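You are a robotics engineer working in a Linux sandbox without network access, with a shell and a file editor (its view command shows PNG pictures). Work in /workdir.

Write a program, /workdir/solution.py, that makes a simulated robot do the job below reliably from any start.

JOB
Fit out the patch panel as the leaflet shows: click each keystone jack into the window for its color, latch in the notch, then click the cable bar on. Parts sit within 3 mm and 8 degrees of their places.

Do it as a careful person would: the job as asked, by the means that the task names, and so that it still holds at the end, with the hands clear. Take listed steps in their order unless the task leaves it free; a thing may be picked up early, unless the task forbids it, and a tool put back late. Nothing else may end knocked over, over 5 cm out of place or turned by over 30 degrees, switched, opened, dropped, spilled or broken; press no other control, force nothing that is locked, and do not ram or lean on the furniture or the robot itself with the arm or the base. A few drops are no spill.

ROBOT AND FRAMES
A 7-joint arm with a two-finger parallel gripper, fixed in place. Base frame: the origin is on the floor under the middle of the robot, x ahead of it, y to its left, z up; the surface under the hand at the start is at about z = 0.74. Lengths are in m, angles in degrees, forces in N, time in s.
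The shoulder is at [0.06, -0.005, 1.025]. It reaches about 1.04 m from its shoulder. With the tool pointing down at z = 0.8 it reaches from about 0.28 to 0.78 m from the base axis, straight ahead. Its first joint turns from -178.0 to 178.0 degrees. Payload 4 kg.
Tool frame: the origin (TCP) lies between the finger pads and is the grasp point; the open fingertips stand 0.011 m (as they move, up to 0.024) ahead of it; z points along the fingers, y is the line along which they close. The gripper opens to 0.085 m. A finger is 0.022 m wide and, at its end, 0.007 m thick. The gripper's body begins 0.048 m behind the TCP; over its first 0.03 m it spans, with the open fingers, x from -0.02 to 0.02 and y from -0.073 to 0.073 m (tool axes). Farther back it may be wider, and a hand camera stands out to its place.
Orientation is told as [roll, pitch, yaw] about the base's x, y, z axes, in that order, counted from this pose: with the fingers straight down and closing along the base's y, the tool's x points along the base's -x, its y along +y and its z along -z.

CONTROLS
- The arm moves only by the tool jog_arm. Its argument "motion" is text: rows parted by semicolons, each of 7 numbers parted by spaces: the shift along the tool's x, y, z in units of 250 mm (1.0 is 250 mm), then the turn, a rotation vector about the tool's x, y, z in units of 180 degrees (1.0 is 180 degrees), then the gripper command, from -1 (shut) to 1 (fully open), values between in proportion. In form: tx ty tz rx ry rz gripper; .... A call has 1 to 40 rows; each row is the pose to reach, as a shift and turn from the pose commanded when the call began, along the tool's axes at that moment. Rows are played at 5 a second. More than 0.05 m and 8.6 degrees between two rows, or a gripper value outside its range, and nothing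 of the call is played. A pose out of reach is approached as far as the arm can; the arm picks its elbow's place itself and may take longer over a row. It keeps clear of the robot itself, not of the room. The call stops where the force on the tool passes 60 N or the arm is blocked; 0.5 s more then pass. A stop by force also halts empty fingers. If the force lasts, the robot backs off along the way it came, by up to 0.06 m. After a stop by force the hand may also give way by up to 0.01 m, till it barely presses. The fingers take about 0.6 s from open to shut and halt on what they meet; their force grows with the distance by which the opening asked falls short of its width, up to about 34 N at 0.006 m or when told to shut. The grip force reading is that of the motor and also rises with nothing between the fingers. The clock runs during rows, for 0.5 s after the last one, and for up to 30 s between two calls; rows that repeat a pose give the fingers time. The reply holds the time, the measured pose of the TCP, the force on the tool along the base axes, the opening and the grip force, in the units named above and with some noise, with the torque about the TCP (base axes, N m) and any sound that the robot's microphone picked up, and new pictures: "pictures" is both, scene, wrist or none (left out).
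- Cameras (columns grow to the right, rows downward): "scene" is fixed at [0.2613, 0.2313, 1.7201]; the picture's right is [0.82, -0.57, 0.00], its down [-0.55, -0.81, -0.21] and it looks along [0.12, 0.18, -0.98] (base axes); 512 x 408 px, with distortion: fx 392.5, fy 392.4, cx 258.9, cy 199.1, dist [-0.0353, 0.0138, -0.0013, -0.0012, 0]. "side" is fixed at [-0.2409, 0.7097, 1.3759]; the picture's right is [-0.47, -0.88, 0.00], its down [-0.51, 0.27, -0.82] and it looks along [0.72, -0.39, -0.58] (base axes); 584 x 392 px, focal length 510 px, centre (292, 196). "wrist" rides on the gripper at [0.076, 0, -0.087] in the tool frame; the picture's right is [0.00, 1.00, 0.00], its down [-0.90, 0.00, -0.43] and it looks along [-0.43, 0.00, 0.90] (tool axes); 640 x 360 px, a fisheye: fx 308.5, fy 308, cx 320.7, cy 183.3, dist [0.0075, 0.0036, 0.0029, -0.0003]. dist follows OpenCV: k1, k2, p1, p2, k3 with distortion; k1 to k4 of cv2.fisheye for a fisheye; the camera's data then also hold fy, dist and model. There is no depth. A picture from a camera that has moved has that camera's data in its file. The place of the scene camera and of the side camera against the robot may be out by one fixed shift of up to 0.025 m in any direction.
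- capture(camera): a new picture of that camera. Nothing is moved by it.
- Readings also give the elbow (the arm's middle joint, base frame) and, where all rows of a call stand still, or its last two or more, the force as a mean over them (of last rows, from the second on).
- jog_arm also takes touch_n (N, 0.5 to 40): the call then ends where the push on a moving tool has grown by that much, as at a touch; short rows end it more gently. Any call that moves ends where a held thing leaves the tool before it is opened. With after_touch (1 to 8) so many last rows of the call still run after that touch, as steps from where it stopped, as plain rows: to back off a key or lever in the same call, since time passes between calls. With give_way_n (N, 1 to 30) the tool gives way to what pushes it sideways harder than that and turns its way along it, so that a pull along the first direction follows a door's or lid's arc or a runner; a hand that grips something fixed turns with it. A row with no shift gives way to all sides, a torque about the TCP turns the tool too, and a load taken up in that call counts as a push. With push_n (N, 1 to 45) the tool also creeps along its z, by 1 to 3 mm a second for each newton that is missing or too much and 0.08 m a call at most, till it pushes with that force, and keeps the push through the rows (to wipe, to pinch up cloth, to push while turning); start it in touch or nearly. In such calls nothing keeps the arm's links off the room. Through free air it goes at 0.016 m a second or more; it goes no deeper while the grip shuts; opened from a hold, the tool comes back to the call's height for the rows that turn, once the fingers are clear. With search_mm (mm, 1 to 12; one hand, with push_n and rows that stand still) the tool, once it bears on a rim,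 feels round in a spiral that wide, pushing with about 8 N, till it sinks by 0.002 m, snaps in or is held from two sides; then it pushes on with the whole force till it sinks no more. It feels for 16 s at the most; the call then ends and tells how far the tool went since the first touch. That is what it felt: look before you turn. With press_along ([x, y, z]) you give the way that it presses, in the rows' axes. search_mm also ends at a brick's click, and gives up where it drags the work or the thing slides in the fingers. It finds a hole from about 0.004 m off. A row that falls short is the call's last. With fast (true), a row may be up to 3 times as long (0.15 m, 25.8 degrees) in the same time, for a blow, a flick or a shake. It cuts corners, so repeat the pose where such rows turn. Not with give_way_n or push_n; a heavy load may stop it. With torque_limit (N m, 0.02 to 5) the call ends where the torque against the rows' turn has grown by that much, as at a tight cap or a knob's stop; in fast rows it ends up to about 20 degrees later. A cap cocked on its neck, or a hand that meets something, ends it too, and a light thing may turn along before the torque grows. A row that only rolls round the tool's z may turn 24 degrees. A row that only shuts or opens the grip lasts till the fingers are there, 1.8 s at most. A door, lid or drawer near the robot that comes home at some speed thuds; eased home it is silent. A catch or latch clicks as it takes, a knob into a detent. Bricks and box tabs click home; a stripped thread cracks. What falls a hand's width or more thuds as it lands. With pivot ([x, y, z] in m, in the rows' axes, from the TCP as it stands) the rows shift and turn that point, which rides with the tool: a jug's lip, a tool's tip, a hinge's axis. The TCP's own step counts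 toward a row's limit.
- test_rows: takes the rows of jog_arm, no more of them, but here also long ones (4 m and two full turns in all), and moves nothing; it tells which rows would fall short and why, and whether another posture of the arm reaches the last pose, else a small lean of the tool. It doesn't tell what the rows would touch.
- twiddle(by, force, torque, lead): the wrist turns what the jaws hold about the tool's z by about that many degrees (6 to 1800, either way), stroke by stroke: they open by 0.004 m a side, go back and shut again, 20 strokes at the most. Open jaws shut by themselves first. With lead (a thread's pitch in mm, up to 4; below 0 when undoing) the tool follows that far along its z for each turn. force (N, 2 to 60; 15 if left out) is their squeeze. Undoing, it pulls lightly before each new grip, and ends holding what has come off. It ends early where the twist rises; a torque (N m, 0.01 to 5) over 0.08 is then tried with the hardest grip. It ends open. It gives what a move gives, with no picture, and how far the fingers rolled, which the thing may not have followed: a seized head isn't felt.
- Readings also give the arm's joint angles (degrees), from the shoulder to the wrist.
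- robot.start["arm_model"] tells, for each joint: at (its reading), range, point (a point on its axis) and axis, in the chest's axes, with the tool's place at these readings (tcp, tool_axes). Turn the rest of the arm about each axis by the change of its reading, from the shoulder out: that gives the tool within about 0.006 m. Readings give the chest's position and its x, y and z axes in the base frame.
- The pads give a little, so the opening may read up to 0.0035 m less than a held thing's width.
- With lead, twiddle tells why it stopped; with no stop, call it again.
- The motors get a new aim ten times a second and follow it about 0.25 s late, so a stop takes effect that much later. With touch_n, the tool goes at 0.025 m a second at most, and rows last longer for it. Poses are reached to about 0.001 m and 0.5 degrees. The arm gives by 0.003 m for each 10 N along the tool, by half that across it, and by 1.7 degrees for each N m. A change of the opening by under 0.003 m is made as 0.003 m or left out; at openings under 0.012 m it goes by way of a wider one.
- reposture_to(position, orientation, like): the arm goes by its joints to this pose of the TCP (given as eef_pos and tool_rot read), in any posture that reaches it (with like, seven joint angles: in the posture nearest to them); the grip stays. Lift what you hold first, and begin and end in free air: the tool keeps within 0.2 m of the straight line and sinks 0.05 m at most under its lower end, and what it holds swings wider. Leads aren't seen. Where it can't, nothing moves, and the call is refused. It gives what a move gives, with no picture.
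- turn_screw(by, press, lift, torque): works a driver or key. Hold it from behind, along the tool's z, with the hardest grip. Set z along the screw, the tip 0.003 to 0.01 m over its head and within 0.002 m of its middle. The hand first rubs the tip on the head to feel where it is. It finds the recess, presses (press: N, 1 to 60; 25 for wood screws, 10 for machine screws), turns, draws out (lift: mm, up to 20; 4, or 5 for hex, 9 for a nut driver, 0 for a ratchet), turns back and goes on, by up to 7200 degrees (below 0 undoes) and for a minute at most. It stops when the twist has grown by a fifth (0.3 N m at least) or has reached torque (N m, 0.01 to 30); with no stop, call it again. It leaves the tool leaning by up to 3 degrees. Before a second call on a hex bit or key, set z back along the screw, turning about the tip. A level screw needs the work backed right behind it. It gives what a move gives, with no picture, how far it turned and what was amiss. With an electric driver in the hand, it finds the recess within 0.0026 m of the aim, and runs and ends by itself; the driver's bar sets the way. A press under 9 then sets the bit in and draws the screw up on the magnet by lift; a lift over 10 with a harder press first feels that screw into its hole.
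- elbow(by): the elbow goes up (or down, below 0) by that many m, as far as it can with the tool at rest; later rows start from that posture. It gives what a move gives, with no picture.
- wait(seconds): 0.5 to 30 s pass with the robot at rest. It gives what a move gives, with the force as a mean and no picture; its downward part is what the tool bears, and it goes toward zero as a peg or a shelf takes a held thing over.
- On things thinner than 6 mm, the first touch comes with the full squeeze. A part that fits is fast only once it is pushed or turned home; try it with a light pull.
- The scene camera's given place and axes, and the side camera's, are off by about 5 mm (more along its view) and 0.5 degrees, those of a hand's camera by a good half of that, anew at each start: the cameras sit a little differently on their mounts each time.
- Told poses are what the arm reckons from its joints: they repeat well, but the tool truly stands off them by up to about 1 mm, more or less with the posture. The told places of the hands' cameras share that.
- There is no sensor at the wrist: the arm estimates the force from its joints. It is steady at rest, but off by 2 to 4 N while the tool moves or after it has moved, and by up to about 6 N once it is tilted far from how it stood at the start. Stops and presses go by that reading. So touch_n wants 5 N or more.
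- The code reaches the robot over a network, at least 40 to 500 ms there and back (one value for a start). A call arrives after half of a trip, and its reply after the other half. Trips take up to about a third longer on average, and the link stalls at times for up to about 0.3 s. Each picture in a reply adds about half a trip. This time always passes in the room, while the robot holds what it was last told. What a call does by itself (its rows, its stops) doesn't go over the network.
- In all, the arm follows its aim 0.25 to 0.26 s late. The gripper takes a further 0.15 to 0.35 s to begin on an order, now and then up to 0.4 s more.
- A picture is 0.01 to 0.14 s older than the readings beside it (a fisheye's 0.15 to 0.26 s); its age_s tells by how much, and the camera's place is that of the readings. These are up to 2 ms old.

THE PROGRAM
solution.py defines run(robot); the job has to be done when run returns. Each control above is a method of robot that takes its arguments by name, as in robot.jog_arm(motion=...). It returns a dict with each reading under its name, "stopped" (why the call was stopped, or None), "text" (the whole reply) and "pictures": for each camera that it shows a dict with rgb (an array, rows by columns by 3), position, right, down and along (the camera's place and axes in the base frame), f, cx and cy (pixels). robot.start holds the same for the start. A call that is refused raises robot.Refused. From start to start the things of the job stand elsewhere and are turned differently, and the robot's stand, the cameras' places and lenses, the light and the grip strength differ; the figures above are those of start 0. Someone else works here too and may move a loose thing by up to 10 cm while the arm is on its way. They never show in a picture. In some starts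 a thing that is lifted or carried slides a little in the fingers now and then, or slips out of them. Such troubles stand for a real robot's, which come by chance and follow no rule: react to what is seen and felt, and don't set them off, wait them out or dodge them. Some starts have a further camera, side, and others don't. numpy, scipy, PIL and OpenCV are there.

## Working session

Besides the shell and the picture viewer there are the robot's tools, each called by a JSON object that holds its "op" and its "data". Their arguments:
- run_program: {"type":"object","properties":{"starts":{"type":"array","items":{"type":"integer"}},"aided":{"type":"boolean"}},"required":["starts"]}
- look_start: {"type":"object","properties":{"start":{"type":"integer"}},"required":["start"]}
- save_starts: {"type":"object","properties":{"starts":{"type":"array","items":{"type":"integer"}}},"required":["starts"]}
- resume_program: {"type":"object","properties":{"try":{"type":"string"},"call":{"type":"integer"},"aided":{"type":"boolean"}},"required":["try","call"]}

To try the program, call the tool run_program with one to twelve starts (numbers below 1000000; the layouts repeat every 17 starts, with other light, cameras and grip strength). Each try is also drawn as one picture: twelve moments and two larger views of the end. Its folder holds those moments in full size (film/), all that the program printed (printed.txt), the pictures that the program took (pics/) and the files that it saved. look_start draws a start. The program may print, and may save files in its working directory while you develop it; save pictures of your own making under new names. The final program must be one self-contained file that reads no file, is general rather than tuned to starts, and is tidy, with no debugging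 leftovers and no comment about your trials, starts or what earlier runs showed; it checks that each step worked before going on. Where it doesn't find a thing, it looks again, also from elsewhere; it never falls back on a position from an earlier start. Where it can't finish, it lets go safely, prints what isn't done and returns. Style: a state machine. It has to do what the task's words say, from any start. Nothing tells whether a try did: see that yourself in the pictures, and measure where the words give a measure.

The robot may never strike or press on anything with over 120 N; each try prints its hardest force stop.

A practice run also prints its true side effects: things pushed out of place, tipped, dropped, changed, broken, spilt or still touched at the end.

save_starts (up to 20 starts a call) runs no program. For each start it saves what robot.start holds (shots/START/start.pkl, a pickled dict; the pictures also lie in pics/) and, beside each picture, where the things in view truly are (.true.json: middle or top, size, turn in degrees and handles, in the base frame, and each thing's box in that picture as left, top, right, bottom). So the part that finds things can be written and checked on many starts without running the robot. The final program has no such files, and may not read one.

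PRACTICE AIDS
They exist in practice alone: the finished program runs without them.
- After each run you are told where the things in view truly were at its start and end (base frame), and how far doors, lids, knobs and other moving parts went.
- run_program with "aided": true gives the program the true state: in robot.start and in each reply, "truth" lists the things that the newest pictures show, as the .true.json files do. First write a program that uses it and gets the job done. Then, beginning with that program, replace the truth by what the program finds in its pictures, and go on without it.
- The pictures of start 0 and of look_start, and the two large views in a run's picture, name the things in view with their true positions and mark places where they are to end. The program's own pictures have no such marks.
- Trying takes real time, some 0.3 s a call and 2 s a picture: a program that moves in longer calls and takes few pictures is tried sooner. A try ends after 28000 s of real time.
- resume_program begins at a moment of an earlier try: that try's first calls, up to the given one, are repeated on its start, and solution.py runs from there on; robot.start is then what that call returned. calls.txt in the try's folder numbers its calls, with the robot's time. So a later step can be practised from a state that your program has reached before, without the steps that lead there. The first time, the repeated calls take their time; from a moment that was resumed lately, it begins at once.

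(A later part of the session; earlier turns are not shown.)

```bash
cd /workdir/dev; wc -l s*.py dbg.py; cat b.sh opt.py; cat s1_core.py
```

```text
  468 s1_core.py
  133 s2_panel.py
  209 s3_jack.py
  105 s4_bar.py
  160 s5_bench.py
  210 s6_plan.py
  443 s7_job.py
   66 dbg.py
 1794 total
#!/bin/bash
/workdir/dev/mk.sh s1_core.py s2_panel.py s3_jack.py s4_bar.py s5_bench.py s6_plan.py s7_job.py "$@"
PRESEATED=COLOURS
"""Fit out a keystone patch panel: click eight jacks into their windows, then the cable bar onto its pins.

Everything is found with the cameras. Loose parts lie on their sides, so each is first stood
up on a free spot of the board, gripped again from above, and then pressed home.
Lengths are in metres, poses are 4 x 4 matrices in the base frame unless noted.
"""
import collections
import functools
import itertools

import cv2
import numpy as np
from scipy.optimize import least_squares
from scipy.spatial import cKDTree
from scipy.spatial.transform import Rotation

MM = 1e-3
EX, EY, EZ = np.eye(3)


def boxes_mm(*rows):
    """Boxes from rows (x0, x1, y0, y1, z0, z1) in mm, as an array [box, low or high, axis] in m."""
    return np.array(rows, float).reshape(-1, 3, 2).transpose(0, 2, 1) * MM


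# ---------------------------------------------------------------------------------------------
# The kit
# ---------------------------------------------------------------------------------------------

# The leaflet's colours for windows 1 to 8, which is also its order of assembly.
COLOURS = ("blue", "orange", "green", "white", "red", "yellow", "purple", "pink")
BAR = "cable bar"

# Panel frame: origin in the middle of the plate's top, x from window 1 to 8, y toward the notches.
WINDOW_X = (np.arange(8) - 3.5) * 24 * MM
PIN_X, PIN_HEIGHT = 111 * MM, 12 * MM
BOARD_TOP, TABLE_TOP = -11 * MM, -19 * MM
BOARD = boxes_mm((-300, 300, -140, 110, -19, -11))
PANEL = boxes_mm((-130.5, 130.5, -27.5, 27.5, -11, 0),
                 (-115, -107, -4, 4, 0, 12), (107, 115, -4, 4, 0, 12))
TABLE_HEIGHT = 0.74
LEAFLET_WIDTH = 0.42

# Jack frame: origin in the middle of the nose's face, z toward the toothed rear, y toward the latch.
JACK = boxes_mm((-7.15, 7.15, -8, 8, 0, 8.3), (-8.2, 8.2, -9.3, 8, 8.3, 22.5), (3.3, 8.2, -9.3, 8, 22.5, 28.3),
                (-8.2, -3.3, -9.3, 8, 22.5, 28.3), (-3, 3, 8, 11.5, 0.2, 14.3))
JACK_MIDDLE = np.array([0, -0.2, 14.5]) * MM
JACK_SEAT_DEPTH = 8 * MM

# Bar frame: origin midway between the feet, x along the rail, z from the feet to the rail.
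RAIL = boxes_mm((-119, 119, -5.8, 5.8, 35, 44))[0]
LEG_RADIUS = 7.4 * MM
BAR_SHAPE = np.concatenate([RAIL[None], boxes_mm((-118.4, -103.6, -7.4, 7.4, 0, 35), (103.6, 118.4, -7.4, 7.4, 0, 35))])


def shape_of(name):
    return BAR_SHAPE if name == BAR else JACK


def entry_height(name):
    """How far above its seat a part meets the window's rim or the pins' tops."""
    return PIN_HEIGHT if name == BAR else JACK_SEAT_DEPTH


def own_middle(name):
    return RAIL.mean(0) if name == BAR else JACK_MIDDLE


# ---------------------------------------------------------------------------------------------
# Poses and shapes
# ---------------------------------------------------------------------------------------------

def pose(position=(0, 0, 0), rotation=np.eye(3)):
    matrix = np.eye(4)
    matrix[:3, :3], matrix[:3, 3] = rotation, position
    return matrix


def turn(axis, degrees):
    return pose(rotation=cv2.Rodrigues(np.radians(degrees) * np.asarray(axis, float))[0])


def step_pose(vector):
    """The pose for a shift and a rotation vector (radians), six numbers in all; also for rows of them."""
    vector = np.array(vector, float)
    matrix = np.zeros(vector.shape[:-1] + (4, 4)) + np.eye(4)
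    matrix[..., :3, :3], matrix[..., :3, 3] = Rotation.from_rotvec(vector[..., 3:]).as_matrix(), vector[..., :3]
    return matrix


def shifted(matrix, shift):
    return pose(shift) @ matrix


def inverse(matrix):
    return np.linalg.inv(matrix)


def apply(matrix, points):
    """Points moved by a pose, or by each of a stack of poses."""
    shift = matrix[:3, 3] if matrix.ndim == 2 else matrix[:, None, :3, 3]
    return np.asarray(points) @ np.swapaxes(matrix[..., :3, :3], -1, -2) + shift


def unit(vectors):
    vectors = np.asarray(vectors, float)
    return vectors / np.maximum(np.linalg.norm(vectors, axis=-1, keepdims=True), 1e-12)


def rotation_vector(matrix):
    return Rotation.from_matrix(matrix[..., :3, :3]).as_rotvec()


def distance(a, b):
    return np.linalg.norm(a[..., :3, 3] - b[..., :3, 3], axis=-1)


def angle_between(a, b):
    return np.degrees(np.arccos(np.clip(np.sum(unit(a) * unit(b), axis=-1), -1, 1)))


def turn_between(a, b):
    return np.degrees(np.linalg.norm(rotation_vector(inverse(a) @ b), axis=-1))


def aligning(a, b):
    """The shortest rotation that takes direction a to direction b."""
    return turn(unit(np.cross(a, b)), angle_between(a, b))


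def wrap(degrees):
    return (degrees + 180) % 360 - 180


def surface_points(boxes, spacing):
    """Points on the faces of boxes, about that far apart, corners included."""
    points = []
    for low, high in boxes:
        lines = [np.linspace(a, b, int(np.ceil((b - a) / spacing)) + 1) for a, b in zip(low, high)]
        grid = np.stack(np.meshgrid(*lines), -1).reshape(-1, 3)
        points.append(grid[((grid == low) | (grid == high)).any(1)])
    return np.concatenate(points)


def grown(boxes, margin):
    return boxes + np.array([[-margin], [margin]])


def box_distance(boxes, points):
    """Signed distance from each point to the nearest of the boxes."""
    gap = np.abs(points[:, None] - boxes.mean(1)) - (boxes[:, 1] - boxes[:, 0]) / 2
    return (np.linalg.norm(np.maximum(gap, 0), axis=2) + np.minimum(gap.max(2), 0)).min(1)


def blocked(boxes, points, rays):
    """Whether rays that leave from points run into the boxes."""
    reach = (grown(boxes, -0.03 * MM) - points[:, None, None]) / (rays[:, None, None] + 1e-12)
    enter, leave = reach.min(2).max(2), reach.max(2).min(2)
    return ((enter < leave) & (leave > 0)).any(1)


def ramp(value, low, high):
    return np.clip((value - low) / (high - low), 0, 1)


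def ray_miss(boxes, origins, rays):
    """How far rays pass outside the outline of boxes (negative where they hit them)."""
    d = [np.ascontiguousarray(rays[..., i], np.float32) for i in range(3)]
    o = [np.ascontiguousarray(origins[..., i], np.float32) for i in range(3)]
    planes = []
    for j, k in ((0, 1), (1, 2), (2, 0)):
        length = np.hypot(d[j], d[k]) + 1e-9
        a, b = d[j] / length, d[k] / length
        planes.append((j, k, a, b, np.abs(a), np.abs(b), a * o[k] - b * o[j]))
    nearest = np.inf
    for low, high in boxes.astype(np.float32):
        mid, half = (low + high) / 2, (high - low) / 2
        gaps = [np.abs(a * mid[k] - b * mid[j] - offset) - size_a * half[k] - size_b * half[j]
                for j, k, a, b, size_a, size_b, offset in planes]
        nearest = np.minimum(nearest, np.maximum(np.maximum(gaps[0], gaps[1]), gaps[2]))
    return nearest


# ---------------------------------------------------------------------------------------------
# The hand and the arm
# ---------------------------------------------------------------------------------------------

TOOL_DOWN = np.diag([-1.0, 1, -1, 1])
FULL_OPENING = 85 * MM
TIP = 24 * MM
ARM_STIFFNESS = 2200.0
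UPPER_ARM, FOREARM, WRIST_TO_TCP = 0.421, 0.314, 0.3095
SHOULDER = np.array([0.06, 0, 1.025])
HAND_BODY = boxes_mm((-15, 15, -43, 43, -105, -50), (-38, 38, -38, 38, -340, -105),
                     (-57, -31, -16, 16, -122, -85), (64, 100, -14, 14, -117, -85),
                     (35, 70, -6, 6, -130, -100), (35, 80, -49, 49, -172, -140))


@functools.lru_cache(maxsize=None)
def finger_boxes(opening_mm):
    """Pads (the first two boxes) and links of both fingers in the tool frame."""
    h = opening_mm / 2
    tip = np.sqrt(57.5 ** 2 - (h - 5.7) ** 2) - 33.3
    rows = [(-11, 11, h, h + 7, tip - 38, tip), (-8, 8, h + 7, h + 13, tip - 38, tip - 5),
            (-14, 14, h + 1, h + 17, tip - 58, tip - 37), (-7, 7, h + 15, h + 31, tip - 58, tip - 41)]
    for share in (0.15, 0.4, 0.65, 0.9):
        y, z = (h + 7.5) * (1 - share) + 13 * share, (tip - 50) * (1 - share) - 84 * share
        rows.append((-20, 20, y - 7, y + 7, z - 9, z + 9))
        y, z = (h + 24) * (1 - share) + (56 + h / 4) * share, (tip - 50) * (1 - share) + (tip - 98) * share
        rows.append((-7, 7, y - 9, y + 9, z - 9, z + 9))
    return boxes_mm(*[box for x0, x1, y0, y1, z0, z1 in rows
                      for box in ((x0, x1, y0, y1, z0, z1), (x0, x1, -y1, -y0, z0, z1))])


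def hand_boxes(opening):
    return np.concatenate([finger_boxes(round(opening / MM)), HAND_BODY])


def posture(tools):
    """Wrist distance from the shoulder, wrist bend (in and across the arm's plane) and last joint angle."""
    x_axis, z_axis = tools[..., :3, 0], tools[..., :3, 2]
    to_wrist = tools[..., :3, 3] - WRIST_TO_TCP * z_axis - SHOULDER
    span = np.linalg.norm(to_wrist, axis=-1)
    along = unit(to_wrist)
    side = unit(np.cross(EZ, along))
    dip = np.arccos(np.clip((FOREARM ** 2 + span ** 2 - UPPER_ARM ** 2) / (2 * FOREARM * span), -1, 1))
    forearm = along * np.cos(dip)[..., None] - np.cross(along, side) * np.sin(dip)[..., None]
    inward = np.cross(side, forearm)
    bend = np.degrees(np.arctan2(np.sum(z_axis * inward, -1), np.sum(z_axis * forearm, -1)))
    across = np.degrees(np.arcsin(np.sum(z_axis * side, -1).clip(-1, 1)))
    hinge = unit(np.cross(forearm, z_axis) * np.where(bend < 0, -1, 1)[..., None] + 0.2 * side)
    roll = np.degrees(np.arctan2(np.sum(x_axis * hinge, -1), np.sum(x_axis * np.cross(hinge, z_axis), -1)))
    return span, bend, across, wrap(180 - roll)


def strain(tools):
    """How awkward tool poses are for the arm: about 0 when easy, over 1 near the end of a joint."""
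    span, bend, across, roll = posture(tools)
    total = np.degrees(np.arccos(np.cos(np.radians(bend)) * np.cos(np.radians(across))))

    def excess(value, easy, hard):
        return np.maximum((value - easy) / (hard - easy), 0) ** 2

    return (excess(span, 0.62, 0.722) + excess(span, 0.72, 0.728) + excess(span, 0.36, 0.262) 
            + excess(total, 80, 112) + excess(np.abs(roll), 90, 160)
            + ramp(bend, 25, -10) ** 2 * (0.3 + excess(np.abs(across), 0, 35)))


def within_reach(tool):
    """The pose, shifted toward or away from the shoulder if the arm would be stretched or folded too far."""
    to_wrist = tool[:3, 3] - WRIST_TO_TCP * tool[:3, 2] - SHOULDER
    span = np.linalg.norm(to_wrist)
    return shifted(tool, unit(to_wrist) * (np.clip(span, 0.275, 0.722) - span))


def swing_and_twist(tool):
    """The tool's lean from straight down as a rotation vector, and its yaw before leaning (degrees)."""
    lean = aligning(EZ, -tool[:3, 2])
    upright = inverse(lean) @ tool @ TOOL_DOWN
    return rotation_vector(lean), np.degrees(np.arctan2(upright[1, 0], upright[0, 0]))


def azimuth(point):
    return np.degrees(np.arctan2(point[1] - SHOULDER[1], point[0] - SHOULDER[0]))


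def straight(start, end, step=0.02, degrees=6.0):
    """Poses on the direct way from start to end, end included."""
    shift, spin = end[:3, 3] - start[:3, 3], rotation_vector(inverse(start) @ end)
    count = int(max(1, np.ceil(np.linalg.norm(shift) / step), np.ceil(np.degrees(np.linalg.norm(spin)) / degrees)))
    return [shifted(start, shift * s) @ step_pose(np.r_[0, 0, 0, spin * s]) for s in np.arange(1, count + 1) / count]


def sweep(start, end, last_joint=None, step=0.035, degrees=7.0):
    """Poses from start to end that turn the hand the way round which the last joint allows."""
    lean_0, twist_0 = swing_and_twist(start)
    lean_1, twist_1 = swing_and_twist(end)
    bearing_0, bearing_1 = azimuth(start[:3, 3]), azimuth(end[:3, 3])
    roll_0 = posture(start)[3] if last_joint is None else last_joint
    roll_1 = posture(end)[3]
    spin = (roll_1 + wrap(180 + twist_1 - bearing_1 - roll_1) + bearing_1
            - roll_0 - wrap(180 + twist_0 - bearing_0 - roll_0) - bearing_0)
    shift = end[:3, 3] - start[:3, 3]
    angle = np.hypot(spin, np.degrees(np.linalg.norm(lean_1 - lean_0)))
    count = int(np.ceil(1.15 * max(np.linalg.norm(shift) / step, angle / degrees))) + 1
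    shares = np.arange(1, count + 1) / count
    shares -= 0.15 * np.sin(2 * np.pi * shares) / (2 * np.pi)
    return [step_pose(np.r_[start[:3, 3] + shift * s, lean_0 + (lean_1 - lean_0) * s])
            @ turn(EZ, twist_0 + spin * s) @ TOOL_DOWN for s in shares]


class Arm:
    """Plays tool poses on the robot and keeps its latest readings."""

    def __init__(self, robot):
        self.robot = robot
        self.asked_opening = FULL_OPENING
        self.clicks = 0
        self.read(robot.start)

    def read(self, reply):
        rotation = Rotation.from_euler("xyz", reply["tool_rot"], degrees=True).as_matrix()
        self.tool = pose(reply["eef_pos"], rotation) @ TOOL_DOWN
        self.last_joint = reply["joint angles"][-1]
        self.opening = reply["gripper_width"]
        self.push = reply.get("mean force", reply["ft_force"])[2]
        self.stopped = reply["stopped"]
        heard = " ".join(line for line in reply["text"].splitlines() if line.startswith("heard"))
        self.clicks += heard.count("snap") + heard.count("click")

    def rows(self, poses):
        grip = self.asked_opening / FULL_OPENING * 2 - 1
        steps = inverse(self.tool) @ np.array(poses)
        table = np.column_stack([steps[:, :3, 3] / 0.25, rotation_vector(steps) / np.pi, np.full(len(steps), grip)])
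        return ";".join(" ".join(f"{value:.6f}" for value in row) for row in table)

    def play(self, poses, **options):
        """Go through the poses; False where the robot stopped or fell short."""
        for first in range(0, len(poses), 40):
            part = poses[first:first + 40]
            self.read(self.robot.jog_arm(motion=self.rows(part), **options))
            if self.stopped or distance(self.tool, part[-1]) > 8 * MM or turn_between(self.tool, part[-1]) > 4:
                return False
        return True

    def move(self, goal, step=0.02, **options):
        return self.play(straight(self.tool, goal, step) + [goal], **options)

    def lift(self, height, step=0.02, **options):
        return self.move(shifted(self.tool, EZ * height), step, **options)

    def hold_still(self, rows=4, **options):
        self.play([self.tool] * rows, **options)

    def grip(self, opening):
        self.asked_opening = opening
        self.hold_still()

    def unload(self):
        """Rise by as much as the arm has given under its push."""
        if self.push > 4:
            self.lift((self.push - 2) / ARM_STIFFNESS, 4 * MM)

    def can_play(self, poses):
        """Ask the robot whether its joints allow this way."""
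        picked = [poses[i] for i in np.unique(np.linspace(0, len(poses) - 1, 40).round().astype(int))]
        try:
            return "short by" not in self.robot.test_rows(motion=self.rows(picked))["text"]
        except self.robot.Refused:
            return True


# ---------------------------------------------------------------------------------------------
# Pictures
# ---------------------------------------------------------------------------------------------

@functools.lru_cache(maxsize=None)
def fisheye_rays(height, width, fx, fy, cx, cy, dist):
    x, y = np.meshgrid((np.arange(width) - cx) / fx, (np.arange(height) - cy) / fy)
    radius = np.hypot(x, y) + 1e-9
    angle = radius
    for _ in range(8):
        angle = radius / np.polyval([*dist[::-1], 1], angle ** 2)
    return np.stack([x / radius * np.sin(angle), y / radius * np.sin(angle), np.cos(angle)], -1)


class View:
    """A picture with its camera. `mount` corrects the told place of the camera, in its own axes."""

    def __init__(self, picture, mount=np.eye(4), tool=None, opening=None):
        axes = np.column_stack([picture["right"], picture["down"], picture["along"]])
        self.told = pose(picture["position"], Rotation.from_matrix(axes).as_matrix())
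        self.mount, self.tool, self.opening = mount, tool, opening
        self.rgb = picture["rgb"].astype(np.float32)
        self.focal = np.array([picture["f"], picture.get("fy", picture["f"])])
        self.centre = np.array([picture["cx"], picture["cy"]])
        self.dist = tuple(picture.get("dist", (0, 0, 0, 0, 0)))
        self.fisheye = picture.get("model") == "fisheye"

    @property
    def camera(self):
        return self.told @ self.mount

    @property
    def own_rays(self):
        return fisheye_rays(*self.rgb.shape[:2], *self.focal, *self.centre, self.dist)

    def clear(self):
        """1 where a pixel shows the scene, 0 where it shows the fingers or the lens's rim."""
        if self.tool is None:
            return np.ones(self.rgb.shape[:2], np.float32)
        camera = inverse(self.tool) @ self.camera
        rays = self.own_rays[::2, ::2]
        miss = ray_miss(hand_boxes(self.opening)[:-5], camera[:3, 3], rays @ camera[:3, :3].T)
        clear = ((miss > 2 * MM) & (rays[..., 2] > 0.47)).astype(np.float32)
        clear[-4:] = 0
        return cv2.resize(clear, self.rgb.shape[1::-1], interpolation=cv2.INTER_NEAREST)

    def project(self, points, camera=None):
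        camera = self.camera if camera is None else camera
        x, y, z = np.tensordot(camera[:3, :3].T, np.asarray(points) - camera[:3, 3], (1, -1))
        radius = np.sqrt(x * x + y * y) + 1e-12
        if self.fisheye:
            off_axis, terms = np.arctan2(radius, z), self.dist
        else:
            off_axis, terms = np.minimum(radius / np.maximum(z, 1e-3), 1.5), self.dist[:2]
        scale = off_axis * np.polyval([*terms[::-1], 1], off_axis ** 2) / radius
        return np.stack([x * scale * self.focal[0] + self.centre[0], y * scale * self.focal[1] + self.centre[1]], -1)

    def sees(self, points):
        return sample(self.clear, self.project(points), outside=0) > 0.99


def sample(image, pixels, outside=None):
    """The image's values at pixel positions of any array shape."""
    grid = np.asarray(pixels, np.float32)
    grid = grid if grid.ndim == 3 else grid.reshape(1, -1, 2)
    border = cv2.BORDER_REPLICATE if outside is None else cv2.BORDER_CONSTANT
    values = cv2.remap(image, grid, None, cv2.INTER_LINEAR, borderMode=border, borderValue=(outside or 0,) * 4)
    return values.reshape(np.shape(pixels)[:-1] + image.shape[2:])


def blur(image, sigma):
    return cv2.GaussianBlur(np.asarray(image, np.float32), (0, 0), sigma)


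def chroma(rgb):
    """Colour without brightness: the logarithms of red over green and of blue over green."""
    log = np.log(np.asarray(rgb) + 6.0)
    return np.stack([log[..., 0] - log[..., 1], log[..., 2] - log[..., 1]], -1)


class Map:
    """A level grid of points in some frame, onto which pictures are laid out as seen from above."""

    def __init__(self, frame, x_range, y_range, z, cell):
        self.frame, self.cell = frame, cell
        x, y = np.meshgrid(np.arange(*x_range, cell), np.arange(*y_range, cell))
        self.local = np.stack([x, y, np.full_like(x, z)], -1)
        self.points = apply(frame, self.local)

    def lay_out(self, view):
        pixels = view.project(self.points)
        return sample(view.rgb, pixels), sample(view.clear, pixels, outside=0) > 0.99

    def match(self, layers, stencil, reach, angles):
        """The best place for each angle of a stencil(x, y) -> one weight per layer, as (score, pose), best first."""
        count = int(reach / self.cell)
        x, y = np.meshgrid(*[np.arange(-count, count + 1) * self.cell] * 2)
        found = []
        for angle in angles:
            c, s = np.cos(np.radians(angle)), np.sin(np.radians(angle))
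            weights = stencil(c * x + s * y, c * y - s * x)
            score = sum(cv2.filter2D(np.float32(layer), -1, np.float32(weight), borderType=cv2.BORDER_CONSTANT)
                        for layer, weight in zip(layers, weights))
            best = np.unravel_index(score.argmax(), score.shape)
            found.append((float(score[best]), self.frame @ pose(self.local[best]) @ turn(EZ, angle)))
        return sorted(found, key=lambda item: -item[0])


def patch(inside):
    """Weights that average over a part of a stencil."""
    return inside / inside.sum()


def rectangle(x, y, half_x, half_y):
    return (np.abs(x) < half_x) & (np.abs(y) < half_y)
```

```bash
cd /workdir/dev; cat s7_job.py
```

```text
# ---------------------------------------------------------------------------------------------
# The job
# ---------------------------------------------------------------------------------------------

ORDER = COLOURS + (BAR,)
TOUCH_FORCE = 6
PRESS_FORCES = (15, 25, 35, 45)
HOVER = 9 * MM
MOST_VISITS = 45


class Setback(Exception):
    """A move ended short, or a part is not as the step needs it."""


class Job:
    """A state machine: each state is a method that returns the next one, or None at the end."""

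    def __init__(self, robot):
        self.robot, self.arm = robot, Arm(robot)
        self.eye = inverse(self.arm.tool) @ View(robot.start["pictures"]["wrist"]).told
        self.mount = np.eye(4)
        self.bench = None
        self.wanted = None    # the part whose turn it is
        self.name = None      # the part being handled: the wanted one, or one that is in its way
        self.step = None
        self.held = None      # its pose in the tool frame while it is in the fingers
        self.leads = {}       # for each jack, the places where it may be
        self.clicked = False
        self.inspected = False
        self.skipped = []
        self.visits = collections.Counter()

    def run(self):
        state = self.find_panel
        while state:
            try:
                state = state()
            except (Setback, self.robot.Refused) as trouble:
                print(f"{self.name or 'panel'}: {trouble}")
                state = self.recover if self.count("setback") < MOST_VISITS else self.finish

    # ----- helpers

    def count(self, event, name=None):
        self.visits[event, name] += 1
        return self.visits[event, name]

    def require(self, condition, complaint=None):
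        if not condition:
            raise Setback(complaint or self.arm.stopped or "the arm fell short")

    def snap(self):
        picture = self.robot.capture(camera="wrist")["pictures"]["wrist"]
        return View(picture, self.mount, self.arm.tool, self.arm.opening)

    def go(self, goal):
        name = None if self.held is None else self.name
        way = self.bench.route(self.arm.tool, goal, self.arm.opening, self.arm.last_joint, name, self.held)
        return self.arm.play(way + [goal])

    def look(self, target, reach, count, slant, name=None):
        """Pictures of a point from several sides."""
        views = []
        for tool in self.bench.viewpoints(self.arm.tool, self.eye, target, reach, count, slant, self.arm.opening, name):
            self.go(tool)
            views.append(self.snap())
        return views

    def look_at_panel(self, xs, reach, count, slant):
        return [view for x in xs for view in self.look(apply(self.bench.panel, (x, 0, 0)), reach, count, slant)]

    def refit_panel(self, views, free_mount=False):
        """Fit the panel anew and keep the result if the views bear it out."""
        bench, held = self.bench, None if self.held is None else self.arm.tool @ self.held
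        if not views:
            return False

        def hidden(view, points):
            eye = view.camera[:3, 3]
            covered = bench.hidden(eye, points)
            return covered if held is None else covered | hides(self.name, held, eye, points, 2 * MM)

        reaches = (8, 6, 4, 2.5, 2) if free_mount else (6, 4, 2.5, 2)
        panel, mount, agreement = fit_panel(views, bench.panel, free_mount, hidden, reaches)
        if agreement > 0.55:
            bench.panel, self.mount = panel, mount
        return agreement > 0.55

    def follow(self, view, name, part, normal):
        """The pose of a part that should be close to the given one, or None if the view doesn't show it there."""
        evidence = Evidence(name, [view], self.bench, apply(part, own_middle(name)))
        found = evidence.follow(part, normal)[1]
        return found if evidence.confirms(found) else None

    def nearer_seat(self, part):
        """The seat of the part in hand; the bar fits both ways round."""
        seat = self.bench.seat(self.name)
        return seat @ turn(EZ, 180) if self.name == BAR and turn_between(seat, part) > 90 else seat

    def has_part(self):
        return self.held is not None and self.arm.opening > 5 * MM

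    def release(self, width):
        self.arm.unload()
        self.arm.grip(width + FINGER_PLAY)
        self.held = None
        self.arm.move(backed_off(self.arm.tool), step=0.012)

    def lose_track(self, name, place=None):
        """Stop trusting a part's pose; a jack will be looked for at its last place first."""
        place = self.bench.place_of(name) if place is None else place
        self.bench.loose.pop(name, None)
        if name != BAR and place is not None:
            self.bench.glimpsed[name] = place
            self.leads[name] = [place]

    def press(self):
        """Push along the tool, harder by stages, till there is a click."""
        clicks = self.arm.clicks
        for force in PRESS_FORCES:
            self.arm.hold_still(5, push_n=force)
            if self.arm.clicks > clicks:
                break

    # ----- states: getting the lie of the land

    def find_panel(self):
        attempt = self.count("find")
        if attempt > 8:
            return self.finish
        if attempt == 1:
            views = [View(picture) for camera, picture in self.robot.start["pictures"].items() if camera != "wrist"]
        else:
            self.arm.grip(FULL_OPENING)
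            self.arm.lift(max(1.05 - self.arm.tool[2, 3], 0))
            lookout = turn(EZ, (0, 45, -45, 90, -90, 20, 135)[attempt - 2]) @ pose((0.42, 0, 1.05)) @ TOOL_DOWN
            self.arm.play(sweep(self.arm.tool, lookout, self.arm.last_joint))
            views = [self.snap(), View(self.robot.capture(camera="scene")["pictures"]["scene"])]
        rough = next((board for board in map(find_board, views) if board is not None), None)
        if rough is None:
            return self.find_panel
        self.bench = self.bench or Bench(rough)
        self.bench.panel = rough
        views = self.look_at_panel([0], 0.33, 1, 5)
        panel = find_panel(views[0], rough) if views else None
        if panel is None:
            return self.find_panel
        self.bench.panel = fit_panel(views, panel)[0]
        views += self.look_at_panel((-0.22, 0.22), 0.33, 1, 5) + self.look_at_panel((0.06, -0.06), 0.21, 3, 30)
        if not self.refit_panel(views, free_mount=True):
            return self.find_panel
        self.bench.chroma = board_chroma(views, self.bench.panel)
        self.bench.leaflet = None
        self.bench.leaflet = spot_leaflet(views, self.bench)
        self.take_stock(views)
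        return self.choose_part

    def take_stock(self, views, leads=1):
        """Note where the views show the parts that are still loose, with so many leads for each jack."""
        bench = self.bench
        if BAR not in bench.seated:
            bench.loose.pop(BAR, None)
            evidence = Evidence(BAR, views, bench, bench.panel[:3, 3])
            score, bar = fit_bar(evidence, spot_bar(views, bench), bench)
            if score > -0.05:
                bench.loose[BAR] = bar
        for name, places in spot_jacks(views, bench, [name for name in COLOURS if name not in bench.seated]).items():
            self.leads[name] = places[:leads]
            known = bench.place_of(name)
            if places and (known is None or np.linalg.norm(known - places[0]) > 0.02):
                bench.loose.pop(name, None)
                bench.glimpsed[name] = places[0]

    def survey(self):
        """Look over the whole table again, each time from other places."""
        attempt = self.count("survey", self.wanted)
        if attempt > 6:
            return self.skip_part
        self.arm.grip(FULL_OPENING)
        reach, slant, y = ((0.33, 5, 0), (0.26, 22, 0.08), (0.26, 22, -0.08))[(attempt - 1) % 3]
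        views = [view for x in (-0.25, 0, 0.25)
                 for view in self.look(apply(self.bench.panel, (x, y, 0)), reach, 2, slant)]
        self.take_stock(views, leads=min(attempt, 3))
        return self.locate

    def choose_part(self):
        left = [name for name in ORDER if name not in self.bench.seated + self.skipped]
        if left == [BAR] and self.skipped or not left:
            return self.finish
        if left == [BAR] and not self.inspected:
            return self.inspect
        self.wanted = self.name = left[0]
        return self.locate

    def locate(self):
        """Find the pose of the part from close by."""
        bench, name = self.bench, self.name
        if self.count("visit", self.wanted) > MOST_VISITS:
            return self.skip_part
        if name == BAR:
            return self.locate_bar
        if name in bench.loose:
            self.lose_track(name)
        if not self.leads.get(name):
            return self.survey
        place = bench.glimpsed[name] = self.leads[name].pop(0)
        self.arm.grip(FULL_OPENING)
        views = self.look(place, 0.165, 3, 35, name)
        if not views:
            return self.locate
        spots = spot_jacks(views, bench, [other for other in COLOURS if other not in bench.seated])
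        if not self.recognise(views, name, next((at for at in spots[name] if np.linalg.norm(at - place) < 0.035), place)):
            return self.locate
        for other, places in spots.items():
            for at in places[:2] if other != name else []:
                known = other in bench.loose and np.linalg.norm(bench.place_of(other) - at) < 0.012
                if np.linalg.norm(at - bench.place_of(name)) < 0.075 and (known or self.recognise(views, other, at)):
                    break
        return self.plan

    def recognise(self, views, name, place):
        evidence = Evidence(name, views, self.bench, place)
        jack = fit_jack(evidence, place, self.bench)[1]
        found = evidence.confirms(jack) and evidence.colour(jack) == name
        if found:
            self.bench.loose[name] = jack
        return found

    def locate_bar(self):
        bench = self.bench
        if BAR not in bench.loose:
            return self.survey
        self.arm.grip(FULL_OPENING)
        rough = bench.loose[BAR]
        views = [view for x in (-0.08, 0.08) for view in self.look(apply(rough, (x, 0, 0.022)), 0.2, 2, 25, BAR)]
        evidence = Evidence(BAR, views, bench, bench.place_of(BAR))
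        bar = fit_bar(evidence, [rough], bench)[1] if views else rough
        if not evidence.confirms(bar):
            return self.survey
        bench.loose[BAR] = bar
        return self.plan

    # ----- states: handling a part

    def plan(self):
        bench = self.bench
        if self.count("visit", self.wanted) > MOST_VISITS:
            return self.skip_part
        offset = inverse(self.nearer_seat(bench.loose[self.name])) @ bench.loose[self.name]
        if np.hypot(*offset[:2, 3]) < 2.5 * MM and turn_between(np.eye(4), offset) < 10 and (
                offset[2, 3] < 2.5 * MM or self.count("proud", self.name) % 3):
            return self.press_home
        planner = Planner(bench, self.arm, self.name)
        self.step = planner.next_step() if self.name == self.wanted else planner.moving_step(only_aside=True)
        if self.step:
            return self.approach
        if self.name != self.wanted and self.wanted not in bench.loose:
            return self.choose_part
        # No room: make some by moving one of the parts nearest to this one or to its seat.
        ends = np.concatenate([apply(part, skin(self.wanted)) for part in (bench.loose[self.wanted], bench.seat(self.wanted))])
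        gaps = {name: cKDTree(ends).query(bench.points_of(name))[0].min() + 0.02 * self.visits["aside", name]
                for name in ORDER if name not in bench.seated + [self.wanted] and bench.place_of(name) is not None}
        if not gaps or min(gaps.values()) > 0.09:
            self.name = self.wanted
            return self.survey
        self.name = min(gaps, key=gaps.get)
        self.count("aside", self.name)
        return self.locate

    def approach(self):
        """Bring the open fingers up to the part, and see that it is still where it was."""
        step, name = self.step, self.name
        known = self.bench.loose[name]
        self.arm.grip(step.grip.width + FINGER_PLAY)
        self.require(self.go(backed_off(step.start @ step.grip.hold)))
        found = self.follow(self.snap(), name, known, EZ)
        if found is None or turn_between(known, found) > 12:
            return self.locate
        self.bench.loose[name] = found
        if name != BAR or is_upright(known):
            self.step = step._replace(start=squared(name, found))
        return self.pick

    def pick(self):
        step, arm = self.step, self.arm
        tool = step.start @ step.grip.hold
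        self.require(arm.move(backed_off(tool, 16 * MM), step=0.012))
        arrived = arm.move(tool, step=5 * MM, touch_n=TOUCH_FORCE + 2)
        self.require(arrived or distance(arm.tool, tool) < 2 * MM, "the fingers met something on the way in")
        arm.grip(0)
        if not -3.5 * MM < arm.opening - step.grip.width < 1.8 * MM:
            width = arm.opening
            self.release(max(step.grip.width, width))
            raise Setback(f"the fingers closed to {width / MM:.1f} mm")
        shift = (inverse(arm.tool) @ step.start)[:3, 3] - inverse(step.grip.hold)[:3, 3]
        self.held = shifted(inverse(step.grip.hold), shift * (1, 0, 1))
        del self.bench.loose[self.name]
        self.bench.glimpsed.pop(self.name, None)
        return self.roll if step.action == "roll" else self.carry

    def carry(self):
        step = self.step
        height = HOVER + (entry_height(self.name) if step.action == "seat" else 3 * MM)
        self.require(self.arm.move(within_reach(shifted(self.arm.tool, 0.015 * EZ)), step=0.008))
        self.require(self.go(shifted(step.goal @ inverse(self.held), EZ * height)))
        self.require(self.has_part(), "it slipped out of the fingers")
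        return self.line_up if step.action == "seat" else self.set_down

    def roll(self):
        """Tip the bar up onto its feet by one leg."""
        way = [shifted(tool, EZ * min(0.3 * i, 2) * MM) for i, tool in enumerate(self.step.way)]
        self.require(self.arm.play(way + way[-1:]))
        return self.set_down

    def set_down(self):
        arm, name = self.arm, self.name
        gap = self.bench.height(apply(arm.tool @ self.held, skin(name)))
        arm.lift(-gap - 2.5 * MM, step=4 * MM, touch_n=5)
        self.require(self.has_part(), "it slipped out of the fingers")
        self.bench.loose[name] = self.bench.rested(name, arm.tool @ self.held)
        self.release(self.step.grip.width)
        if name != self.wanted:
            self.lose_track(name) if name != BAR else None
            return self.choose_part
        return self.plan if name != BAR and is_upright(self.bench.loose[name]) else self.locate

    def line_up(self):
        """Measure the panel and the part in the fingers, and bring the one over the other."""
        arm, name = self.arm, self.name
        view = self.snap()
        self.require(self.refit_panel([view]), "the panel is not where it was")
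        expected = arm.tool @ self.held
        found = self.follow(view, name, expected, arm.tool[:3, 1])
        self.require(found is not None and turn_between(found, expected) < 12, "it has shifted in the fingers")
        if turn_between(found, expected) > 3.5:
            self.held = inverse(arm.tool) @ found
        else:
            self.held = inverse(arm.tool) @ shifted(expected, apply(found, own_middle(name)) - apply(expected, own_middle(name)))
        return self.enter

    def enter(self):
        """Lower the part into its window or over its pins, feeling round for them if it lands on the rim."""
        arm, entry, clicks = self.arm, entry_height(self.name), self.arm.clicks
        home = self.nearer_seat(arm.tool @ self.held) @ inverse(self.held)
        way = straight(shifted(home, EZ * (entry + 5 * MM)), shifted(home, -EZ * MM), step=4 * MM)
        arm.play([shifted(home, EZ * (entry + 6 * MM))] * 2 + way, touch_n=TOUCH_FORCE)
        landing = arm.tool[2, 3]
        if landing - home[2, 3] > entry / 2:
            arm.hold_still(5, push_n=8, search_mm=4)
        self.require(self.has_part(), "it slipped out of the fingers")
        if arm.tool[2, 3] - home[2, 3] > entry / 2 and landing - arm.tool[2, 3] < entry / 2:
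            self.require(self.count("miss", self.name) % 3, "it doesn't go in")
            arm.move(shifted(home, EZ * (entry + HOVER)), step=0.008)
            return self.line_up
        if arm.clicks == clicks:
            self.press()
        self.clicked = arm.clicks > clicks
        self.bench.loose[self.name] = home @ self.held
        self.release(self.step.grip.width)
        return self.check_seat if self.clicked and self.name != BAR else self.press_home

    def press_home(self):
        """Press on top of the part with the shut fingertips: on a jack's teeth, or over each leg of the bar."""
        arm, name = self.arm, self.name
        seat, top = self.bench.seat(name), shape_of(name)[:, 1, 2].max()
        arm.grip(0)
        for x in (-PIN_X + 8 * MM, PIN_X - 8 * MM) if name == BAR else (0,):
            tools = [seat @ pose((x, 0, top + TIP)) @ turn(EZ, half_turn) @ TOOL_DOWN for half_turn in (0, 180)]
            tool = min(tools, key=lambda tool: strain(tool) + turn_between(arm.tool, tool) / 400)
            self.require(self.go(shifted(tool, EZ * 0.022)))
            arm.move(shifted(tool, -EZ * 4 * MM), step=4 * MM, touch_n=TOUCH_FORCE)
            self.press()
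            arm.unload()
            arm.lift(APPROACH, step=0.012)
        arm.grip(0.03)
        return self.check_seat

    def check_seat(self):
        bench, name = self.bench, self.name
        seat = bench.seat(name)
        found = self.follow(self.snap(), name, seat, EZ)
        self.require(found is not None and distance(found, seat) < 2.5 * MM, "it isn't in its seat")
        del bench.loose[name]
        bench.seated.append(name)
        return self.choose_part

    def inspect(self):
        """Before the bar goes over them, see that every jack still sits in its window."""
        bench = self.bench
        self.arm.grip(FULL_OPENING)
        views = self.look_at_panel((-0.05, 0.05), 0.19, 2, 20)
        self.inspected = self.count("inspect") > 2
        if not self.refit_panel(views):
            return self.find_panel
        for name in COLOURS:
            evidence = Evidence(name, views, bench, bench.seat(name)[:3, 3])
            if not evidence.confirms(evidence.follow(bench.seat(name), EZ)[1]):
                bench.seated.remove(name)
                self.lose_track(name, apply(bench.seat(name), JACK_MIDDLE))
                return self.choose_part
        self.inspected = True
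        return self.choose_part

    # ----- states: when something goes wrong, and the end

    def recover(self):
        """Put down what is in the fingers, get clear, and look for the part afresh."""
        arm = self.arm
        if self.has_part():
            self.step = self.step._replace(action="move", goal=self.step.start)
            if self.count("put back", self.name) % 3:
                return self.carry
            return self.set_down
        if self.held is not None:
            below = (arm.tool @ self.held)[:3, 3]
            self.held = None
            self.lose_track(self.name, np.r_[below[:2], self.bench.floor(below) + 0.008])
        arm.lift(0.05, step=0.012)
        return self.locate if self.name else self.find_panel

    def skip_part(self):
        self.skipped.append(self.wanted)
        return self.choose_part

    def finish(self):
        arm = self.arm
        try:
            if self.has_part():
                arm.lift(-self.bench.height(apply(arm.tool @ self.held, skin(self.name))), step=4 * MM, touch_n=5)
                self.release(self.step.grip.width)
            arm.lift(max(0.92 - arm.tool[2, 3], 0))
            arm.grip(FULL_OPENING)
        except self.robot.Refused as refusal:
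            print(f"could not move clear: {refusal}")
        missing = [name for name in ORDER if not self.bench or name not in self.bench.seated]
        print("Not done: " + ", ".join(missing) if missing else "All eight jacks and the cable bar are clicked in.")


def run(robot):
    Job(robot).run()
```

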